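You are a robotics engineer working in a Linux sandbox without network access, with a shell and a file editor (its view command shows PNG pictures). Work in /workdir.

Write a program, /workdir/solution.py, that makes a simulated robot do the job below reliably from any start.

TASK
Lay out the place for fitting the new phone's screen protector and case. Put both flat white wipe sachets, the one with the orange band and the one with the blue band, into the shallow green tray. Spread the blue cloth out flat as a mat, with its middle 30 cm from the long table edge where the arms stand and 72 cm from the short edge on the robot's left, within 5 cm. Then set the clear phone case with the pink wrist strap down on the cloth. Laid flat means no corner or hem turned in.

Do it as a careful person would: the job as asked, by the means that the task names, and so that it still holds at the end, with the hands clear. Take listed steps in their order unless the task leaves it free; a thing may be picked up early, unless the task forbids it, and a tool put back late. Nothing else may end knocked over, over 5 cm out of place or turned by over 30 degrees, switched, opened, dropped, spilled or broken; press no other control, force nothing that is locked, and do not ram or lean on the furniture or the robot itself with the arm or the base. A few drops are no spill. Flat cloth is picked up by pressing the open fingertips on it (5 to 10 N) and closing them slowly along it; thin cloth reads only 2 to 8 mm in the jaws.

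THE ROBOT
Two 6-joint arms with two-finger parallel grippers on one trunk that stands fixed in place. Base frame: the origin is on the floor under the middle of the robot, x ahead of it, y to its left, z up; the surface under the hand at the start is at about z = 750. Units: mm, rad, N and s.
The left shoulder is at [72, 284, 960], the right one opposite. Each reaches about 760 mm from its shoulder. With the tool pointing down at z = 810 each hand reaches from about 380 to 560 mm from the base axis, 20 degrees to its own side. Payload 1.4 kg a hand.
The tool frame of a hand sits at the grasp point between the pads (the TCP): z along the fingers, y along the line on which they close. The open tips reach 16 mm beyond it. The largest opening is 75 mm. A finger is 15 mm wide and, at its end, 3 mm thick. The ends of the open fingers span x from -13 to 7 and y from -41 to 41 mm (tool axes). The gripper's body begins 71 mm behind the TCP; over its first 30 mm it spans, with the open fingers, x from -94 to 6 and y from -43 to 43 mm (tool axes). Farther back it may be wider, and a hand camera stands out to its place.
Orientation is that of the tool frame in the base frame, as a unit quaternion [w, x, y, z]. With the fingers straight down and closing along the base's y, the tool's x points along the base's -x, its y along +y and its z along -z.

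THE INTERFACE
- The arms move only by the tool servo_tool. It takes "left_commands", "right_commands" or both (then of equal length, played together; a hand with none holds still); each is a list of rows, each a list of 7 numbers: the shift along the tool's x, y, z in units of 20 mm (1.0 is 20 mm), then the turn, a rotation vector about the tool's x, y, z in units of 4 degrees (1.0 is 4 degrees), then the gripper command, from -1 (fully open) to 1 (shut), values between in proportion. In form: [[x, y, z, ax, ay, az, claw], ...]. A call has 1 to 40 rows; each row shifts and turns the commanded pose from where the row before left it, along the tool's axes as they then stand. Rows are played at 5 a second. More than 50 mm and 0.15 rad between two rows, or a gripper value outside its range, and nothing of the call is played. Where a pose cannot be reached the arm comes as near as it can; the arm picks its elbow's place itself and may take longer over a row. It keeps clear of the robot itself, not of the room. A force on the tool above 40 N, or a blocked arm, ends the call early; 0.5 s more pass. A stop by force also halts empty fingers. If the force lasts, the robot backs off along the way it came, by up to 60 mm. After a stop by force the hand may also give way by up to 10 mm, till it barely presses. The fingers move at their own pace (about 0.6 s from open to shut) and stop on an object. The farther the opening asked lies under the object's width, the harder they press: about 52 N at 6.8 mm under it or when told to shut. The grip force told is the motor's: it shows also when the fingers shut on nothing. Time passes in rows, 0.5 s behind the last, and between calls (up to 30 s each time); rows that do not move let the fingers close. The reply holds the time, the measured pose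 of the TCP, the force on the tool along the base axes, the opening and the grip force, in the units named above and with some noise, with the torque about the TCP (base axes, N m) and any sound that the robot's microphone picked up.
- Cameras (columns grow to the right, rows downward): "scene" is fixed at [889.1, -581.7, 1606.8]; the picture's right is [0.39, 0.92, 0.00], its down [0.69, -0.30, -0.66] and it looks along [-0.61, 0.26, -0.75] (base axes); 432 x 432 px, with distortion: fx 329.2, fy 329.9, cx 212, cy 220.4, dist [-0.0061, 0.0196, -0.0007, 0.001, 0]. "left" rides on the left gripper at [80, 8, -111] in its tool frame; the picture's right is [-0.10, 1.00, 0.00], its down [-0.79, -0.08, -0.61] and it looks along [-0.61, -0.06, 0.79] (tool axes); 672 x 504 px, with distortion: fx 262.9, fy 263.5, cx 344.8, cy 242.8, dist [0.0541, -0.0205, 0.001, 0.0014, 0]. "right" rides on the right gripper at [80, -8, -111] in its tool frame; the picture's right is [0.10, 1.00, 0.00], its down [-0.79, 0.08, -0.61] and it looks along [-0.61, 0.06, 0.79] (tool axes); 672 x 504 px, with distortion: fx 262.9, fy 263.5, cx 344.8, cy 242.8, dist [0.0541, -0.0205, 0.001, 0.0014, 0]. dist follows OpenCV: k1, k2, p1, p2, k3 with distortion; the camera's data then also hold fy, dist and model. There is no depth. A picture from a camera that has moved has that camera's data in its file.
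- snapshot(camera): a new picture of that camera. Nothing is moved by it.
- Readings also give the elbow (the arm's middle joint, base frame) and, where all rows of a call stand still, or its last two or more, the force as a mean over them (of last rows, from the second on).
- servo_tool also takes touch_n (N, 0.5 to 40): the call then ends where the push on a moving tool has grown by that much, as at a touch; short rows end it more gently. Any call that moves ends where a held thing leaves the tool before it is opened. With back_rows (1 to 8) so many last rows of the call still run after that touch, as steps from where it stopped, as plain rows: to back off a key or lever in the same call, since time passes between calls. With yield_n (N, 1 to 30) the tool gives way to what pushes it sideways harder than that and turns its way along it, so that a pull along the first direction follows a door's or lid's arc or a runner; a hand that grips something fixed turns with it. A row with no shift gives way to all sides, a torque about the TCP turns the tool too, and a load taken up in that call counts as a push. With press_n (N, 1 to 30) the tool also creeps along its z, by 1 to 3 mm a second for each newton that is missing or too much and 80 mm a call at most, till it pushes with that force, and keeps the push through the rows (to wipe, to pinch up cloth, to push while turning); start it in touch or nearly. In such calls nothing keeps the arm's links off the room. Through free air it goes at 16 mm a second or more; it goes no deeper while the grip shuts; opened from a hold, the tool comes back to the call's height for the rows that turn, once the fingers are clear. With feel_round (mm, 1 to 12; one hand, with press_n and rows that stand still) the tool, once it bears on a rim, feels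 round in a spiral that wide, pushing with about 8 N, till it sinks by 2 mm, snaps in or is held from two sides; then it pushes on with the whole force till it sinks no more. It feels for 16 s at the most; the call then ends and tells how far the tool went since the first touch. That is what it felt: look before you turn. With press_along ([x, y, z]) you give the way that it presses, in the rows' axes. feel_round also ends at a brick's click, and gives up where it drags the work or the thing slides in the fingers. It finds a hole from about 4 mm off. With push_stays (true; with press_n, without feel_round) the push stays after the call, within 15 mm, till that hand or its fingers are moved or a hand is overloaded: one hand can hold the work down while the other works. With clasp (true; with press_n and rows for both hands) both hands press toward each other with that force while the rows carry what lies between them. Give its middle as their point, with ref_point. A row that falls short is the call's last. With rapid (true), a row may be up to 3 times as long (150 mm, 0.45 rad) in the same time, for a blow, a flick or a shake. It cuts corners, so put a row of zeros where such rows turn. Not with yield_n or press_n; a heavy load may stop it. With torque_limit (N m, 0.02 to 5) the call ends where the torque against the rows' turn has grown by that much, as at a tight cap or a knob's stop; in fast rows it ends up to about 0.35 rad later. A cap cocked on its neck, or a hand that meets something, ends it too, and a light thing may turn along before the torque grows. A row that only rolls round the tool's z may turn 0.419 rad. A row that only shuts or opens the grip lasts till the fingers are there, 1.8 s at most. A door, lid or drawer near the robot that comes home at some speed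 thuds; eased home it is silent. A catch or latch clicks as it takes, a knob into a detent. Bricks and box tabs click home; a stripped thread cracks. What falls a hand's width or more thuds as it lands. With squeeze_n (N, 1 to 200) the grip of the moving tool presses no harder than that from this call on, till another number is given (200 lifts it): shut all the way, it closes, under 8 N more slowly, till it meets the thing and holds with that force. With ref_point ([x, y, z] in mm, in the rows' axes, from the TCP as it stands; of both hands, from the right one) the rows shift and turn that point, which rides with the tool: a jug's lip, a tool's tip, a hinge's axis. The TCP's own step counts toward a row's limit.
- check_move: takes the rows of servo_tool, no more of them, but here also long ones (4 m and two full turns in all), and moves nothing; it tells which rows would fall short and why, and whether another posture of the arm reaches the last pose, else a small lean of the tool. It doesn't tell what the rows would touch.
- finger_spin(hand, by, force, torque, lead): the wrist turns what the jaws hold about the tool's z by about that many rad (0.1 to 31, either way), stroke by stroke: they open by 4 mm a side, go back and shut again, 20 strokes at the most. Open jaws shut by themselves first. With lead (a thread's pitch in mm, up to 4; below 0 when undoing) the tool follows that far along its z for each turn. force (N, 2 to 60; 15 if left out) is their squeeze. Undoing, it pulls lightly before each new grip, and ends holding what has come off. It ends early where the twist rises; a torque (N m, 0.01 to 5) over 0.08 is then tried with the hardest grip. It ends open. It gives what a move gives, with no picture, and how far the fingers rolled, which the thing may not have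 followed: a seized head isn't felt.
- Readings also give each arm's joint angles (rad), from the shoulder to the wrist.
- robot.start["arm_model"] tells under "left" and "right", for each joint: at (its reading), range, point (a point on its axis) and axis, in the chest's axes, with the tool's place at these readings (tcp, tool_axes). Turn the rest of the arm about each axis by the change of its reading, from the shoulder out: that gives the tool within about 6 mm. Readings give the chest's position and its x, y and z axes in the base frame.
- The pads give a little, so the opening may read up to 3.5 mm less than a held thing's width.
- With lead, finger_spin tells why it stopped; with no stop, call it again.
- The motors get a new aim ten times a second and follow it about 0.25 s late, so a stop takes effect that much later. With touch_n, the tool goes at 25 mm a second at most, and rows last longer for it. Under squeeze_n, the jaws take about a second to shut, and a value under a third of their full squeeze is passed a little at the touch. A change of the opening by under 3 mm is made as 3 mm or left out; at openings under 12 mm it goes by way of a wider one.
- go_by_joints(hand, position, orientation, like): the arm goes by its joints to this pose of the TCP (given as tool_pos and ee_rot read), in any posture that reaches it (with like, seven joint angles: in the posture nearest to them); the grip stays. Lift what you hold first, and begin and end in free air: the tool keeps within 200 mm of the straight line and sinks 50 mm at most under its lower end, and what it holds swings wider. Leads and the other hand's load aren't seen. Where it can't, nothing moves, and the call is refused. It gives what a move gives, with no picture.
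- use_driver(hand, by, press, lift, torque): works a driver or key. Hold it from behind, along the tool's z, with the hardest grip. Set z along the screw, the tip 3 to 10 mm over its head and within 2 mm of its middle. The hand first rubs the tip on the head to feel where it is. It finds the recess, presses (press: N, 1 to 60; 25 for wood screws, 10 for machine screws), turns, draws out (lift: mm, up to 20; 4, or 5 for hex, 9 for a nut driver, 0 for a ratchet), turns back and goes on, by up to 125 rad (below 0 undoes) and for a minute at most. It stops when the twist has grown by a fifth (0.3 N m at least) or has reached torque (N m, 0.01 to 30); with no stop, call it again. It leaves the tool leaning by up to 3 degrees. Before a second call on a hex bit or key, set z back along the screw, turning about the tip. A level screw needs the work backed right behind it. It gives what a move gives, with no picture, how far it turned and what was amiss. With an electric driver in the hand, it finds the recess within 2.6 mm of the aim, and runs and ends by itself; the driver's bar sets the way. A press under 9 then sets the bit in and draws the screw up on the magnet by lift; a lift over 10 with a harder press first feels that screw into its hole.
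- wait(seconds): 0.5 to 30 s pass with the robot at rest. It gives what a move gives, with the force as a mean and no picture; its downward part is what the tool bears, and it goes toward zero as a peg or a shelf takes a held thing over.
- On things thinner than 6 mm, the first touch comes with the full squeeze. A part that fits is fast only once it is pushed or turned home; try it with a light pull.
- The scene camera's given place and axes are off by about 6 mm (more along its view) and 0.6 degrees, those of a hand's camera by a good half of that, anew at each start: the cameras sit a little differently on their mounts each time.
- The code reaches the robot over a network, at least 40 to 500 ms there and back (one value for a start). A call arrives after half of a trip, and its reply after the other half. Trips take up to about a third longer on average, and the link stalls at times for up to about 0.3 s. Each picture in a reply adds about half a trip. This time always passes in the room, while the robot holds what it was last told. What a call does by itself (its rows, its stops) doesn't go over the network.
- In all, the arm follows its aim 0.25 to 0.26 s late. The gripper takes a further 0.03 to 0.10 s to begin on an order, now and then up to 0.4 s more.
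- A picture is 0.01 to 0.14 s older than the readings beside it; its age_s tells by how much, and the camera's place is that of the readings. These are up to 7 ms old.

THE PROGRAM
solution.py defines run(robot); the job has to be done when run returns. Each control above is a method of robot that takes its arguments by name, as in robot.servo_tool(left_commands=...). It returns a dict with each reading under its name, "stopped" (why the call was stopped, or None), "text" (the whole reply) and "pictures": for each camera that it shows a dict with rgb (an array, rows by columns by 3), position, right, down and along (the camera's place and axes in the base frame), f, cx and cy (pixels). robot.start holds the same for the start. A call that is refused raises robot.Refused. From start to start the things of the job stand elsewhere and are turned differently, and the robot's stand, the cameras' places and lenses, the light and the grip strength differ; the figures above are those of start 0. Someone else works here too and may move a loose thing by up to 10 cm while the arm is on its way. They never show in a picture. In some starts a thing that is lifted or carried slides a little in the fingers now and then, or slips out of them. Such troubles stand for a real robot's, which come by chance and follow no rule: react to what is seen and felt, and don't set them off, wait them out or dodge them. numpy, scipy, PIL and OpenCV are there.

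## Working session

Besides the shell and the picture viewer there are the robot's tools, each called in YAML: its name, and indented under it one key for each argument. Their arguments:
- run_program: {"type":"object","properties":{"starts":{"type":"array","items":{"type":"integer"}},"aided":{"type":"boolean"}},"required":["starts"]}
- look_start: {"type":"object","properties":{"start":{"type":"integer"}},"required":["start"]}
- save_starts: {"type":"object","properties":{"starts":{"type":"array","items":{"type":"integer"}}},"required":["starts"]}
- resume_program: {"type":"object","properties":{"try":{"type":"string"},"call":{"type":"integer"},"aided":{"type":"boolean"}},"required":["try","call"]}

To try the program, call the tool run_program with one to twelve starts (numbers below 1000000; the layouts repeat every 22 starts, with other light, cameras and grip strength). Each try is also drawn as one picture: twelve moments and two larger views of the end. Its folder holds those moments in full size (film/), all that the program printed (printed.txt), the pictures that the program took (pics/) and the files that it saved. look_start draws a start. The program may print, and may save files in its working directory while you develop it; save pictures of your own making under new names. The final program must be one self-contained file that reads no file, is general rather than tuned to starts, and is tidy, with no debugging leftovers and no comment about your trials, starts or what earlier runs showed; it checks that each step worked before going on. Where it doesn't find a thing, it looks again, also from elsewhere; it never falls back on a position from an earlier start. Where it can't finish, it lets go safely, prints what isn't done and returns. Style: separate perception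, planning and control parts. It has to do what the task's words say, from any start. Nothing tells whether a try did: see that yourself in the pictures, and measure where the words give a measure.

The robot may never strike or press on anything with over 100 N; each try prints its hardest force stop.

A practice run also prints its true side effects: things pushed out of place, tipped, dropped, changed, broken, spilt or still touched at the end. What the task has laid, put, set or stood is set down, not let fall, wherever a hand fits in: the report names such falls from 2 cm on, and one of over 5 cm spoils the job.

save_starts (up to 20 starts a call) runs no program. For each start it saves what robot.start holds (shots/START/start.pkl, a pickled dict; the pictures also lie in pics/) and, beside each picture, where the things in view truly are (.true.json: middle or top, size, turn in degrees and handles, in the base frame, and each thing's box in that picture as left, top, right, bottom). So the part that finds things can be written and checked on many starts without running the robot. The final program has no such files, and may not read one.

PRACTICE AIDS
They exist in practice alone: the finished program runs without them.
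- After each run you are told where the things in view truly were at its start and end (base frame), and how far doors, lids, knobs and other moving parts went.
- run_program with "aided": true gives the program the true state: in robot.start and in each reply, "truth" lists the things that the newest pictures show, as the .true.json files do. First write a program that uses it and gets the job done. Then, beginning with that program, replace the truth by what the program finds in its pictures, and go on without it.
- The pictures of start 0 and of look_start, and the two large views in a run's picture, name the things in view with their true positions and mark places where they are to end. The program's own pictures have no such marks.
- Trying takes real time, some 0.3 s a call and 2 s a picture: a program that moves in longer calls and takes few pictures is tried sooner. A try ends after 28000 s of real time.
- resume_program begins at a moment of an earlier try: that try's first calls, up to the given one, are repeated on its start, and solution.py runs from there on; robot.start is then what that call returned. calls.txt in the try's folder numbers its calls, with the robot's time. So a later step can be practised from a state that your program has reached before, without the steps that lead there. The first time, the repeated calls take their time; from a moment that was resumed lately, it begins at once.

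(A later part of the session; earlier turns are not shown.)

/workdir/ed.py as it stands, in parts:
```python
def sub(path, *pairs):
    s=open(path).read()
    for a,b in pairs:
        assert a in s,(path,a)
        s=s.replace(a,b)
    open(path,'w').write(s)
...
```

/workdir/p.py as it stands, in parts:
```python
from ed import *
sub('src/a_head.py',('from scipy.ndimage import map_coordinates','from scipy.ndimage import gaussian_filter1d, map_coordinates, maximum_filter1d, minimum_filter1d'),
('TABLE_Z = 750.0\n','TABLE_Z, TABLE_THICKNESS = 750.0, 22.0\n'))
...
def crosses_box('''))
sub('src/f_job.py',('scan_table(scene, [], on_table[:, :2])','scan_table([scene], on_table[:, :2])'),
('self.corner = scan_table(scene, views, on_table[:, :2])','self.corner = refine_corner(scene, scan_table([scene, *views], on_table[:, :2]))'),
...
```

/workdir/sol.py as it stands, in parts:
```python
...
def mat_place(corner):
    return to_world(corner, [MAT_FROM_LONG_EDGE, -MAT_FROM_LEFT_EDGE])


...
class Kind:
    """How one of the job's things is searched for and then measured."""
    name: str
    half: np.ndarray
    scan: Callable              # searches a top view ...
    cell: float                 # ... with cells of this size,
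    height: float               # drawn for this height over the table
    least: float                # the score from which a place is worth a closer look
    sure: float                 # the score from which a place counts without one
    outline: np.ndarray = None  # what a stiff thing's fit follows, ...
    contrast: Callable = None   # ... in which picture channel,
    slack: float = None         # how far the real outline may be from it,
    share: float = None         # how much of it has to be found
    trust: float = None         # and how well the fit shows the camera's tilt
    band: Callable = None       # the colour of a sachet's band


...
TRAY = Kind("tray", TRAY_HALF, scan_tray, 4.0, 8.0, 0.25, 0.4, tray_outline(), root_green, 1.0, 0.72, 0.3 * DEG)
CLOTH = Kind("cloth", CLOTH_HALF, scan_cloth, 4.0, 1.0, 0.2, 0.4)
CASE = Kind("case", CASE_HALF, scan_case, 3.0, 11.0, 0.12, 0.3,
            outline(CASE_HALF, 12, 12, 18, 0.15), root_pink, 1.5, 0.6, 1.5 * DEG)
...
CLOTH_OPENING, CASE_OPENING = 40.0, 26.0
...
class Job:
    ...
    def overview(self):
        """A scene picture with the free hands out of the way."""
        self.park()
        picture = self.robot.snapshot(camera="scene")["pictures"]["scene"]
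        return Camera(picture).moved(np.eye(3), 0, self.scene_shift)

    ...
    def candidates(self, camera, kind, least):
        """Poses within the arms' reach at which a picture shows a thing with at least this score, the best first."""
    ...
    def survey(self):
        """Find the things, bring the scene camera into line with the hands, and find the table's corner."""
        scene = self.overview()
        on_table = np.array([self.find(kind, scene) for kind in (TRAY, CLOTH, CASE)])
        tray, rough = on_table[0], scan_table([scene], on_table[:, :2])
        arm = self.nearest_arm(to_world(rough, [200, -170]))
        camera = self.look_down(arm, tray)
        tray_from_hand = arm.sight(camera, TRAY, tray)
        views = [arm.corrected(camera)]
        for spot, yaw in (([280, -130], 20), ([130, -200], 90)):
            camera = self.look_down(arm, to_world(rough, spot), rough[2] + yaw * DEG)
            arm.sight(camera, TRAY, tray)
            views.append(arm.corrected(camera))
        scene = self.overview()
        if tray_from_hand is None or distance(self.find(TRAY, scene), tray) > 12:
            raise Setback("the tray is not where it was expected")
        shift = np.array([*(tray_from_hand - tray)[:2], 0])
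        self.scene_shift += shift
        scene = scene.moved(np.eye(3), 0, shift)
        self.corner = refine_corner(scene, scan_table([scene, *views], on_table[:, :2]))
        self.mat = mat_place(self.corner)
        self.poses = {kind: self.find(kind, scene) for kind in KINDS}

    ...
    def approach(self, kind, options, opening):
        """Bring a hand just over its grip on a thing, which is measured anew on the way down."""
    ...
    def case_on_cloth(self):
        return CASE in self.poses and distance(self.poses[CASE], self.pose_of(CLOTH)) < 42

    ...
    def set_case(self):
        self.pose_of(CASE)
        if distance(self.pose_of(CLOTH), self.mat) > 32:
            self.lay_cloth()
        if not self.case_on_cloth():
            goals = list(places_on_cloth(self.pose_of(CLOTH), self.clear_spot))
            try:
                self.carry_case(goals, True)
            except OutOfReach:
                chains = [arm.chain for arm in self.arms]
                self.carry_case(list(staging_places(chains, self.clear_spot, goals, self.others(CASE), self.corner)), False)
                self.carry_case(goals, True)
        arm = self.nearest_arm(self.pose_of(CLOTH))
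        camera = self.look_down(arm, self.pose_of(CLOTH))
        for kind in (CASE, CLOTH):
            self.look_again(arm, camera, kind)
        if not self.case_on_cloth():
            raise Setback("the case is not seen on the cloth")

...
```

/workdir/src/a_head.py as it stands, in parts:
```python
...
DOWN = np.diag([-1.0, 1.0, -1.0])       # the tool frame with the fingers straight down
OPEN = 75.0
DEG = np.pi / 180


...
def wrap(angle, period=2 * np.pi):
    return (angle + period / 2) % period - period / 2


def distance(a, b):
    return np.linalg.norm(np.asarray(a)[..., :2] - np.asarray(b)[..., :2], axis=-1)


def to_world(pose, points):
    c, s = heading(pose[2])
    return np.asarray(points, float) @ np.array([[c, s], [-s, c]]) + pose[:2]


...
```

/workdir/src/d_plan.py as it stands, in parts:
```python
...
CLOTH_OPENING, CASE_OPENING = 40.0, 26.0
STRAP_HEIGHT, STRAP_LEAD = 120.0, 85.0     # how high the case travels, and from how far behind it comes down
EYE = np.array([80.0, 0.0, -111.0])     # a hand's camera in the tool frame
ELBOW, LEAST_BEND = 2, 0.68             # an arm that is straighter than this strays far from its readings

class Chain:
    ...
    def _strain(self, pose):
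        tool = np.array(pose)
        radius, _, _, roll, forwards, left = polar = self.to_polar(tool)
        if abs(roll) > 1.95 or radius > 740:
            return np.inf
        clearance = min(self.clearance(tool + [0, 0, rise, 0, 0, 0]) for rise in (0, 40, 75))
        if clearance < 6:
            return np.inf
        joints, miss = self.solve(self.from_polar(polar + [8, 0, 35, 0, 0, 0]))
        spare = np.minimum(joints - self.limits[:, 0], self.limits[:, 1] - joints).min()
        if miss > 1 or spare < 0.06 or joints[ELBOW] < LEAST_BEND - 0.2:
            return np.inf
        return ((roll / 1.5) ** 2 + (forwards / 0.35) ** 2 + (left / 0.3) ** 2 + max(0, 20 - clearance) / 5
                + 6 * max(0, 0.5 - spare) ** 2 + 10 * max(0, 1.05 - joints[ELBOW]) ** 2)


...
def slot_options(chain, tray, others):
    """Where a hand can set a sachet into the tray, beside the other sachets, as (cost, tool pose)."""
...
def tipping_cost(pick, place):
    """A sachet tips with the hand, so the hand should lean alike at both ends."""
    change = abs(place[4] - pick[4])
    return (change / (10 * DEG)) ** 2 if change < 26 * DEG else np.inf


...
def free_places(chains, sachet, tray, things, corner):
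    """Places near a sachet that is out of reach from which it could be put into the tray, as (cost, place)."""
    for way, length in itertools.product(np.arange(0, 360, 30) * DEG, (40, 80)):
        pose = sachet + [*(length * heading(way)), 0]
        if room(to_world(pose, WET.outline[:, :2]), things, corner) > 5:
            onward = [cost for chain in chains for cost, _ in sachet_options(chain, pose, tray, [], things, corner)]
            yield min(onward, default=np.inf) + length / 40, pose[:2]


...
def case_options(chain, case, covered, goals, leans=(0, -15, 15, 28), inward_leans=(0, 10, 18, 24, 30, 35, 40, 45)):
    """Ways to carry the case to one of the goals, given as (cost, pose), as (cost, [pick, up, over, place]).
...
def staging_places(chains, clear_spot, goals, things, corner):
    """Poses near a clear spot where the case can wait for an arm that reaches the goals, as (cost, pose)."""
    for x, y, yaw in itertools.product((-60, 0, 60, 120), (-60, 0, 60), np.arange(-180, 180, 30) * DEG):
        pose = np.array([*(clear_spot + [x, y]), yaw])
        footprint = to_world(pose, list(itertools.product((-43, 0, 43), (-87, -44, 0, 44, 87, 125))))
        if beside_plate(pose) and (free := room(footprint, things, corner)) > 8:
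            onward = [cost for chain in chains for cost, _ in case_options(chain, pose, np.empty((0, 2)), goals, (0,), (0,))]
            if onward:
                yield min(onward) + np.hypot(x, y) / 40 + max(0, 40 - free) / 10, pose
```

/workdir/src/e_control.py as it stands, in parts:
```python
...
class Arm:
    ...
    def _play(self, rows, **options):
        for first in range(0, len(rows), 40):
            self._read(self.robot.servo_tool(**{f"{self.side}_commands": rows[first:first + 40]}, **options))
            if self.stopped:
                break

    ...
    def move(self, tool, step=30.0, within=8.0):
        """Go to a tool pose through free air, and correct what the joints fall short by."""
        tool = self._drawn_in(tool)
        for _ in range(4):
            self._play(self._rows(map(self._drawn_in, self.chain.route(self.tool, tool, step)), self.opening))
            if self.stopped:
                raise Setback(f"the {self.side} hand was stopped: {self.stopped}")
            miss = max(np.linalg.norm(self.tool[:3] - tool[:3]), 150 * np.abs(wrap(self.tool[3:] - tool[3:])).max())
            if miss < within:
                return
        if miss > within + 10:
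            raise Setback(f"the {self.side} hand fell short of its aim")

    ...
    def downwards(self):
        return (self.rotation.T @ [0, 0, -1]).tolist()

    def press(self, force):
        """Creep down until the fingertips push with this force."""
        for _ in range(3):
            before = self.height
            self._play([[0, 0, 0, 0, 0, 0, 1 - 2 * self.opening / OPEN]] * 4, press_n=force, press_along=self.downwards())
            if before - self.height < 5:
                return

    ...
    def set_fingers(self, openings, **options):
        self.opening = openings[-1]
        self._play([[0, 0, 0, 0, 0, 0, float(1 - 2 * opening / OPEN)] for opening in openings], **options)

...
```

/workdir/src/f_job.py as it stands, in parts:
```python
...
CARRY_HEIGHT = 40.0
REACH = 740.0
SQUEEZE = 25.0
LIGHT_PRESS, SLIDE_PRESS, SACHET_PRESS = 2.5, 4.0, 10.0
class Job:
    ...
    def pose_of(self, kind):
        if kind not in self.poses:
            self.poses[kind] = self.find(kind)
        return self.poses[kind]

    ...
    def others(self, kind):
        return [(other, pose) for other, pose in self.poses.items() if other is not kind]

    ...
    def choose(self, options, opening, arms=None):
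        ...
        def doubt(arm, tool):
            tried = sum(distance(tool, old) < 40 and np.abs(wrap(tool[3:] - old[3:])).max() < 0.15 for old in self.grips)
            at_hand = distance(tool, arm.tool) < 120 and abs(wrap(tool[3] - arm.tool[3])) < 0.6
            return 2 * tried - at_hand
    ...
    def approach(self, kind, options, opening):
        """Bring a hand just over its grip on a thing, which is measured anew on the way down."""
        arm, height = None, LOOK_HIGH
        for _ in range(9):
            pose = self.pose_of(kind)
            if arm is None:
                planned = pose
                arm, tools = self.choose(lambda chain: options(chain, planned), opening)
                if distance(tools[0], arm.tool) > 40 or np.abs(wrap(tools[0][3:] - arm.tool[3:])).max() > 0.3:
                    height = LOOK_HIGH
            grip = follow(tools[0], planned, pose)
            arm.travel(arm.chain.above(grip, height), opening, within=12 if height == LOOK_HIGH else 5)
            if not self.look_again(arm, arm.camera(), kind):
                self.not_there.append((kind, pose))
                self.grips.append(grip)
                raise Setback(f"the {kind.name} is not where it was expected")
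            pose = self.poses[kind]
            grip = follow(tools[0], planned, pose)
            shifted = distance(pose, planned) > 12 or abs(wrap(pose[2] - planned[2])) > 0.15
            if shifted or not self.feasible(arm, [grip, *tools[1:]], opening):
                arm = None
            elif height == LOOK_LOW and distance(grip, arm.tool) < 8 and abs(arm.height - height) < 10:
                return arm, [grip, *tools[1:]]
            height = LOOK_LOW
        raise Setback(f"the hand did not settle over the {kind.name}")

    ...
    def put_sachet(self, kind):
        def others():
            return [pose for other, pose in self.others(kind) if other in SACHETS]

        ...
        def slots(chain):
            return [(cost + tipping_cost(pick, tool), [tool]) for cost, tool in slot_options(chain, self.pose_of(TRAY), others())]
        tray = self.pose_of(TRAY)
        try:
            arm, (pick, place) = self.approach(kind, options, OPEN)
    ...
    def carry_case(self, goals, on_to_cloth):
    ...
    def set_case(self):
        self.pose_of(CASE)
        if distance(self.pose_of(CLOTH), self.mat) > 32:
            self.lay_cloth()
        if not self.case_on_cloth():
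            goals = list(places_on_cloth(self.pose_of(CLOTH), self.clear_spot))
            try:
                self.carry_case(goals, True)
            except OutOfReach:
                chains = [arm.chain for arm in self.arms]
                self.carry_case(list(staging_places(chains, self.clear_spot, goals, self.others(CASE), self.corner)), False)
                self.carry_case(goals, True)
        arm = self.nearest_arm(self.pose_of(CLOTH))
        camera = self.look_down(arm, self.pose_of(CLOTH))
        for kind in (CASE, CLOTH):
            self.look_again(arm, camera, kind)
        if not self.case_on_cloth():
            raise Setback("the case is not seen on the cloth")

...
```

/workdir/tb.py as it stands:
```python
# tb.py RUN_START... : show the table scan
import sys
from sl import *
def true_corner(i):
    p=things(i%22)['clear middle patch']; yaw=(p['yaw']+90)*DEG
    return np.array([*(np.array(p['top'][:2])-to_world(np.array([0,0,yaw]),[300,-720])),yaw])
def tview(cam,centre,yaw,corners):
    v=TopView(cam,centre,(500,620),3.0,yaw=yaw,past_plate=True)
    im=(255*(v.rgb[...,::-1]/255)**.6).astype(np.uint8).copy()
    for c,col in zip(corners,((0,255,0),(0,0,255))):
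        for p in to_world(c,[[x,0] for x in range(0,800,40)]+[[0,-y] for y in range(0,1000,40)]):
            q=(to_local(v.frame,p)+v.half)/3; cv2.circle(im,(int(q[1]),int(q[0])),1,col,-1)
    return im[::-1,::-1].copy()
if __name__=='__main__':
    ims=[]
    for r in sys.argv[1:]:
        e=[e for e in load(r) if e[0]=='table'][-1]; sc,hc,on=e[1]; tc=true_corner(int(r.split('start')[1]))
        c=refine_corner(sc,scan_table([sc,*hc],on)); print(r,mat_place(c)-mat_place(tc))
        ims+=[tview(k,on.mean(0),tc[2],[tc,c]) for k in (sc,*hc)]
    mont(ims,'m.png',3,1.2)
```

```bash
cd /workdir && sed -n 85,162p runs/030_start97/out.txt | cut -c1-200; python tc.py 030; cat tc.py
```

```text
 99  see cloth (135 -283 45) e[-1.1  1.2 -2.1] 0.00/0.00 guess (138 -272 45)
101 r  2r (192 -296 h28 y-30 p-27.8 s0.2) w40.0 F[0 0 2]  
103  see cloth (136 -286 45) e[-1.   1.2 -1.8] 0.00/0.00 guess (135 -283 45)
    chose right (194 -300 h0 y0 p-28.0 s0.0) (215 -391 h0 y0 p-28.0 s0.0) (170 -495 h0 y0 p-28.0 s0.0)
105 r  1r (188 -295 h43 y-31 p-29.0 s-0.1) w40.0 F[ 1  1 -3]  
106 r  5r (195 -300 h75 y-1 p-27.8 s0.6) w40.0 F[ 1  0 -2]  
108  see cloth (138 -280 45) e[-1.4  1.6 -1.2] 0.00/0.00 guess (136 -286 45)
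110 r  2r (202 -296 h33 y0 p-26.9 s-0.2) w40.0 F[-2 -1  1]  
111 r  1r (195 -295 h29 y1 p-28.3 s-0.3) w40.0 F[0 0 1]  
113  see cloth (136 -278 50) e[-1.5  1.6 -1. ] 0.00/0.00 guess (138 -280 45)
115 r  5r (194 -287 h-0 y4 p-28.0 s-0.0) w40.0 F[-1 -1  1]  
116 r  4r (190 -287 h-3 y4 p-29.2 s0.1) w40.0 F[-1  0  6] press_n=4.0 
117 r 14r (202 -383 h-4 y-0 p-31.2 s0.9) w39.8 F[-1  2  6] press_n=4.0 
118 r 14r (175 -489 h-5 y6 p-30.2 s0.6) w39.8 F[4 2 7] press_n=4.0 
119 r  7r (187 -497 h33 y5 p-24.9 s-1.7) w40.0 F[ 3  0 -2]  
120 r  3r (185 -495 h53 y6 p-25.1 s-1.4) w40.0 F[ 0  1 -3]  
121 r 11r (265 -331 h290 y-9 p17.9 s0.6) w40.0 F[-2 -1 -5]  
    chose right (118 -481 h0 y-60 p-28.0 s0.0) (118 -481 h0 y-60 p-28.0 s0.0) (118 -481 h0 y-60 p-28.0 s0.0)
124 r 11r (121 -482 h80 y-60 p-27.4 s-0.1) w40.0 F[-1  5  1]  
126  see cloth (160 -464 10) e[ 0.9  0.4 -1.3] 0.00/0.00 guess (118 -481 50)
    chose right (159 -463 h0 y-60 p-28.0 s0.0) (139 -473 h0 y-60 p-28.0 s0.0) (118 -481 h0 y-60 p-28.0 s0.0)
128 r  2r (156 -465 h75 y-60 p-28.1 s-0.3) w40.0 F[-3  4  1]  
130  see cloth (161 -462 10) e[ 0.6  0.5 -1.5] 0.00/0.00 guess (160 -464 10)
132 r  2r (162 -463 h31 y-60 p-27.7 s-0.4) w40.0 F[-1  0  2]  
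134  see cloth (159 -457 10) e[ 0.6  0.6 -1.4] 0.00/0.00 guess (161 -462 10)
136 r  1r (158 -454 h29 y-60 p-28.7 s0.0) w40.0 F[ 1 -2 -1]  
138  see cloth (160 -455 10) e[ 0.6  0.5 -1.3] 0.00/0.00 guess (159 -457 10)
140 r  5r (162 -457 h0 y-60 p-27.3 s0.3) w40.0 F[-1  0  2]  
141 r  4r (160 -454 h-3 y-60 p-28.4 s0.2) w40.0 F[0 0 5] press_n=4.0 
142 r  7r (119 -478 h-3 y-61 p-30.8 s1.3) w39.8 F[1 0 5] press_n=4.0 
143 r  2r (115 -482 h-4 y-60 p-30.4 s0.3) w39.8 F[2 2 5] press_n=4.0 
144 r  2r (115 -484 h-4 y-60 p-30.0 s0.3) w39.8 F[1 2 6] press_n=4.0 
145 r  6r (123 -508 h31 y-59 p-22.4 s-1.1) w40.0 F[ 3 -5 -2]  
146 r  3r (122 -506 h55 y-59 p-22.7 s-1.2) w40.0 F[ 0  0 -2]  
147 r 12r (265 -332 h288 y-9 p16.6 s-0.5) w40.0 F[ 2 -1  1]  
    chose right (118 -491 h0 y-60 p-15.0 s0.0) (118 -491 h0 y-60 p-15.0 s0.0) (118 -491 h0 y-60 p-15.0 s0.0)
150 r 11r (126 -494 h77 y-60 p-13.9 s0.4) w40.0 F[0 2 2]  
152  see cloth (120 -514 0) e[ 0.6  0.9 -3.2] 0.00/0.00 guess (119 -492 10)
    chose right (120 -514 h0 y-60 p-15.0 s0.0) (119 -503 h0 y-60 p-15.0 s0.0) (118 -491 h0 y-60 p-15.0 s0.0)
154 r  2r (118 -507 h30 y-60 p-15.5 s0.4) w40.0 F[-1  4  2]  
155 r  1r (119 -516 h29 y-60 p-14.9 s-0.4) w40.0 F[-2  6  1]  
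157  see cloth (122 -497 5) e[ 0.7  0.8 -3. ] 0.00/0.00 guess (120 -514 0)
    chose right (121 -496 h0 y-60 p-15.0 s0.0) (120 -494 h0 y-60 p-15.0 s0.0) (118 -491 h0 y-60 p-15.0 s0.0)
159 r  1r (119 -498 h28 y-60 p-15.7 s-0.4) w40.0 F[ 0 -4 -4]  
161  see cloth (123 -499 5) e[ 0.7  0.8 -2.7] 0.00/0.00 guess (122 -497 5)
163 r  1r (118 -496 h43 y-60 p-15.8 s-0.5) w40.0 F[-1 -2 -3]  
164 r 12r (267 -333 h289 y-9 p17.5 s-0.3) w40.0 F[-2  0 -4]  
    chose right (573 -189 h2 y-91 p0.0 s10.0) (523 -199 h120 y-91 p0.0 s10.0) (273 -500 h120 y15 p0.0 s0.0) (191 -522 h0 y15 p0.0 s0.0)
168 r 14r (549 -195 h83 y-91 p0.3 s10.7) w26.0 F[-7 -2  1]  
170  see case (615 -135 179) e[-3.6  0.2 -9.2] 0.67/0.67 guess (614 -130 179)
172 r  3r (575 -193 h29 y-92 p0.1 s10.4) w26.0 F[-11   0   0]  
174  see case (614 -135 178) e[-3.3  0.3 -6.8] 0.54/0.56 guess (615 -135 179)
176 r  5r (577 -192 h6 y-92 p-0.1 s10.5) w26.0 F[1 0 1]  
177 r  4r (577 -192 h0 y-92 p-0.1 s10.5) w26.0 F[-1  0  4] press_n=2.5 
178 r  4r (577 -192 h-0 y-92 p-0.0 s10.5) w26.0 F[-2 -1  6] press_n=2.5 
179 r  3r (575 -192 h-1 y-92 p-0.2 s10.2) w14.8 F[-2 -1  6]  
180 r  4r (575 -192 h-1 y-92 p-0.2 s10.2) w14.8 F[-2  0  6] press_n=2.5 
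181 r  5r (573 -193 h-2 y-92 p-0.3 s9.6) w1.7 F[1 0 5] squeeze_n=25.0 
182 r  7r (568 -193 h13 y-92 p-0.1 s8.0) w1.7 F[ 0  0 -2]  
183 r  5r (566 -192 h38 y-92 p-0.2 s8.0) w1.7 F[ 0  0 -2]  
184 r  7r (527 -200 h125 y-92 p0.1 s11.1) w1.7 F[ 5  1 -1]  
185 r 23r (277 -498 h119 y15 p0.7 s0.6) w1.7 F[ 4 -3 -1]  
186 r 11r (193 -524 h45 y15 p0.7 s-0.9) w1.7 F[1 0 1]  
188  see cloth (121 -510 10) e[-0.6  1.2 -2.1] 0.00/0.00 guess (123 -499 5)
189 r  2r (185 -528 h37 y15 p-0.0 s0.6) w1.7 F[-1  5  2]  
190 r  1r (189 -533 h41 y15 p0.1 s-0.2) w1.7 F[-2  4  0]  
191 r  6r (190 -536 h5 y15 p0.1 s-0.7) w1.7 F[0 0 1]  
192 r  4r (191 -537 h-0 y15 p0.2 s-0.8) w1.7 F[-1  0  3] press_n=2.5 
193 r  4r (191 -537 h-0 y15 p0.2 s-0.8) w1.7 F[0 1 5] press_n=2.5 
194 r  4r (190 -537 h-1 y15 p-0.2 s-0.9) w14.6 F[-1  1  7]  
195 r  6r (186 -532 h46 y15 p-0.6 s0.6) w14.6 F[ 0  1 -4]  
196 r  1r (186 -531 h55 y15 p-0.5 s0.3) w14.6 F[ 1  0 -2]  
197 r 14r (125 -522 h170 y-73 p-0.3 s0.1) w0.0 F[ 0 -1 -3]  
199  see case (129 -527 -75) e[0.7 0.5 5.2] 0.78/1.00 guess (121 -511 -75)
199  see cloth (130 -528 0) e[0.6 0.5 2.7] 0.00/0.00 guess (121 -510 10)
200 r 28r (419 -51 h168 y35 p14.8 s-0.9) w0.0 F[-3 -3 -1]  
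202  see tray (441 -30 127) e[-4.6 -0.1 -6.7] 0.97/1.00 guess (447 -26 128)
202  see orange band (422 -52 37) e[-5.2 -0.  -6. ] 1.00/1.00 guess (415 -57 37)
030_start31    rough   11    4 y-1.0 | mat   16  -15 y-0.2
030_start45    rough    5    7 y 0.0 | mat    4    5 y-0.1
030_start56    rough    5   -4 y 0.0 | mat    5   -2 y-0.1
030_start57    rough    6    1 y-1.0 | mat    5   -8 y-0.6
030_start68    rough   -1    3 y 0.0 | mat    4    1 y 0.1
030_start75    rough    4    4 y-1.0 | mat   -5    5 y-0.3
030_start78    rough    4   -3 y 0.0 | mat    3   -7 y-0.5
030_start97    rough    3   14 y-3.0 | mat  -15   14 y-1.1
import sys,glob
from tb import *
from multiprocessing import Pool
def one(d):
    L=load(d[5:]); T=[e for e in L if e[0]=='table']
    if len(T)<2: return d
    sc,hc,on=T[-1][1]; i=int(d.split('start')[1]); tc=true_corner(i)
    p=to_world(tc,[154,-552]); off=CLOTH.scan(TopView(sc,p,200,2.0,1))[0][1][:2]-p
    r=scan_table([sc,*hc],on); c=refine_corner(sc,r)
    return d[5:].ljust(14)+' rough %4.0f %4.0f y%4.1f'%(*to_local(tc,r[:2]),wrap(r[2]-tc[2])/DEG)+' | mat %4.0f %4.0f y%4.1f'%(*to_local(tc,mat_place(c)-off)-[300,-720],wrap(c[2]-tc[2])/DEG)
if __name__=='__main__':
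    D=sorted(d for p in sys.argv[1:] for d in glob.glob('runs/%s*'%p) if glob.glob(d+'/log.pkl'))
    for r in Pool(2).imap(one,D): print(r)
```

```bash
cd /workdir && cat build.sh ed.py && python - <<'E'
from ed import *
sub('src/a_head.py',
 ('OPEN = 75.0\nDEG', 'OPEN = 75.0\nREACH = 740.0                           # from an arm\'s base\nDEG'))
sub('src/d_plan.py',
 ('radius > 740', 'radius > REACH'),
 ('''            onward = [cost for chain in chains for cost, _ in case_options(chain, pose, np.empty((0, 2)), goals, (0,), (0,))]
''','''            onward = [cost for chain in chains
                      for cost, _ in case_options(chain, pose, np.empty((0, 2)), goals, (0,), (0,))]
'''),
 ('EYE = np.array([80.0, 0.0, -111.0])     # a hand', 'EYE = np.array([80.0, 0.0, -111.0])         # a hand'),
 ('STRAP_HEIGHT, STRAP_LEAD = 120.0, 85.0     # how', 'STRAP_HEIGHT, STRAP_LEAD = 120.0, 85.0      # how'),
 ('ELBOW, LEAST_BEND = 2, 0.68             # an arm', 'ELBOW, LEAST_BEND = 2, 0.68                 # an arm'))
sub('src/e_control.py',
 ('''            self._play([[0, 0, 0, 0, 0, 0, 1 - 2 * self.opening / OPEN]] * 4, press_n=force, press_along=self.downwards())
''','''            self.set_fingers([self.opening] * 4, press_n=force, press_along=self.downwards())
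'''))
sub('src/f_job.py',
 ('REACH = 740.0\n',''),
 ('''            tried = sum(distance(tool, old) < 40 and np.abs(wrap(tool[3:] - old[3:])).max() < 0.15 for old in self.grips)
''','''            tried = sum(distance(tool, old) < 40 and twist(tool, old) < 0.15 for old in self.grips)
'''),
 ('''np.abs(wrap(tools[0][3:] - arm.tool[3:])).max() > 0.3''','''twist(tools[0], arm.tool) > 0.3'''),
 ('''            return [(cost + tipping_cost(pick, tool), [tool]) for cost, tool in slot_options(chain, self.pose_of(TRAY), others())]
''','''            return [(cost + tipping_cost(pick, tool), [tool])
                    for cost, tool in slot_options(chain, self.pose_of(TRAY), others())]
'''),
 ('''                self.carry_case(list(staging_places(chains, self.clear_spot, goals, self.others(CASE), self.corner)), False)
''','''                halfway = list(staging_places(chains, self.clear_spot, goals, self.others(CASE), self.corner))
                self.carry_case(halfway, False)
'''))
sub('src/e_control.py',
 ('150 * np.abs(wrap(self.tool[3:] - tool[3:])).max())','150 * twist(self.tool, tool))'))
sub('src/a_head.py',
 ('''def to_world(pose, points):''','''def twist(a, b):
    """The largest of the angles by which two tool poses differ."""
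    return np.abs(wrap(a[3:] - b[3:])).max()


def to_world(pose, points):'''))
E
tail -5 src/d_plan.py | cat -A | cut -c1-80; head -3 src/e_control.py; grep -n "def lay_cloth" -A24 src/f_job.py
```

```text
cat src/[a-z]_*.py > sol.py
def sub(path, *pairs):
    s=open(path).read()
    for a,b in pairs:
        assert a in s,(path,a)
        s=s.replace(a,b)
    open(path,'w').write(s)
def between(path,a,b,new):
    s=open(path).read(); i=s.index(a); j=s.index(b,i) if b else len(s)
    open(path,'w').write(s[:i]+new+s[j:])
        if beside_plate(pose) and (free := room(footprint, things, corner)) > 8:
            onward = [cost for chain in chains$
                      for cost, _ in case_options(chain, pose, np.empty((0, 2)),
            if onward:$
                yield min(onward) + np.hypot(x, y) / 40 + max(0, 40 - free) / 10
# ------------------------------------------------------------------- control

class Setback(Exception):
280:    def lay_cloth(self):
281-        def options(chain, pose):
282-            return slide_options(chain, CLOTH, pose, self.mat, CLOTH_OPENING, self.others(CLOTH), self.corner)
283-        if self.case_on_cloth() and distance(self.pose_of(CLOTH), self.mat) < 32:
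284-            return
285-        for allowed in (14, 14, 20, 30):
286-            from_afar = self.candidates(self.overview(), CLOTH, CLOTH.least)
287-            arm, (start, waypoint, _) = self.approach(CLOTH, options, CLOTH_OPENING)
288-            cloth = self.pose_of(CLOTH)
289-            for pose in from_afar[:1]:
290-                if distance(pose, cloth) < 35:      # the table's edges were measured in the scene picture too
291-                    self.mat = mat_place(self.corner) + 0.85 * (cloth - pose)[:2]
292-            if self.clear_spot is None:
293-                self.clear_spot = cloth[:2]
294-            if distance(cloth, self.mat) < allowed:
295-                self.check_flat(arm)
296-                return
297-            self.slide(arm, CLOTH, start, waypoint, self.mat)
298-        raise Setback("the cloth does not come to its place")
299-
300-    # The case
301-
302-    def case_on_cloth(self):
303-        return CASE in self.poses and distance(self.poses[CASE], self.pose_of(CLOTH)) < 42
304-
```

```bash
cd /workdir && python - <<'E'
from ed import *
sub('src/f_job.py',
 ('''    def lay_cloth(self):
''','''    def cloth_error(self, scene):
        """How far the cloth is from its place, judged mostly in the scene picture, which shows the table's edges too."""
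        cloth = self.pose_of(CLOTH)
        for pose in self.candidates(scene, CLOTH, CLOTH.least)[:1]:
            if distance(pose, cloth) < 35:
                self.mat = mat_place(self.corner) + 0.85 * (cloth - pose)[:2]
        return distance(cloth, self.mat)

    def cloth_has_strayed(self):
        return distance(self.pose_of(CLOTH), self.mat) > 32 and self.cloth_error(self.overview()) > 32

    def lay_cloth(self):
'''),
 ('''        if self.case_on_cloth() and distance(self.pose_of(CLOTH), self.mat) < 32:
''','''        if self.case_on_cloth() and not self.cloth_has_strayed():
'''),
 ('''            from_afar = self.candidates(self.overview(), CLOTH, CLOTH.least)
            arm, (start, waypoint, _) = self.approach(CLOTH, options, CLOTH_OPENING)
            cloth = self.pose_of(CLOTH)
            for pose in from_afar[:1]:
                if distance(pose, cloth) < 35:      # the table's edges were measured in the scene picture too
                    self.mat = mat_place(self.corner) + 0.85 * (cloth - pose)[:2]
            if self.clear_spot is None:
                self.clear_spot = cloth[:2]
            if distance(cloth, self.mat) < allowed:
''','''            scene = self.overview()
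            arm, (start, waypoint, _) = self.approach(CLOTH, options, CLOTH_OPENING)
            if self.clear_spot is None:
                self.clear_spot = self.pose_of(CLOTH)[:2]
            if self.cloth_error(scene) < allowed:
'''),
 ('''        if distance(self.pose_of(CLOTH), self.mat) > 32:
            self.lay_cloth()
''','''        if self.cloth_has_strayed():
            self.lay_cloth()
'''))
sub('src/f_job.py',('judged mostly in the scene picture, which shows the table\'s edges too.','judged mostly in the scene picture, like the table\'s edges.'))
open('src/d_plan.py','a').write('\n\n')
sub('src/c_fit.py',
('''    name: str
    half: np.ndarray
    scan: Callable              # searches a top view ...
    cell: float                 # ... with cells of this size,
    height: float               # drawn for this height over the table
    least: float                # the score from which a place is worth a closer look
    sure: float                 # the score from which a place counts without one
    outline: np.ndarray = None  # what a stiff thing's fit follows, ...
    contrast: Callable = None   # ... in which picture channel,
    slack: float = None         # how far the real outline may be from it,
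    share: float = None         # how much of it has to be found
    trust: float = None         # and how well the fit shows the camera's tilt
''','''    name: str
    half: np.ndarray
    scan: Callable              # searches a top view for it
    cell: float                 # the cell size of that view
    height: float               # the height over the table for which that view is drawn
    least: float                # the score from which a place is worth a closer look
    sure: float                 # the score from which a place counts without one
    outline: np.ndarray = None  # the points that the fit of a stiff thing follows
    contrast: Callable = None   # the picture channel in which that outline shows
    slack: float = None         # how far the real outline may be from it
    share: float = None         # how much of it has to be found
    trust: float = None         # how well the fit shows the camera's tilt
'''))
E
sh build.sh; python -c "import sol"; awk 'length>120{print FILENAME": "FNR": "length}' sol.py; grep -n -B3 "^# -----" sol.py; grep -n "lay_cloth\|cloth_error\|set_fingers\|def press" dev.py; cat wrapper.py
```

```text
104-    return [option for cost, option in sorted(options, key=lambda pair: pair[0]) if np.isfinite(cost)]
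105-
106-
107:# ---------------------------------------------------------------- perception
--
588-    return max(filter(None, fits), key=lambda seen: seen.found, default=rough)
589-
590-
591:# ------------------------------------------------------------------ planning
--
874-                yield min(onward) + np.hypot(x, y) / 40 + max(0, 40 - free) / 10, pose
875-
876-
877:# ------------------------------------------------------------------- control
--
1069-        return seen and seen.pose
1070-
1071-
1072:# ----------------------------------------------------------------------- job
import sys; sys.path.insert(0,'/workdir')
from dev import *
def run(robot):
    robot=install(robot)
    try: sol.run(robot)
    except Exception: traceback.print_exc(file=sys.stdout)
    save()
```

```bash
cd /workdir && cp sol.py solution.py && python -c "import solution"
```

```text
(no output)
```

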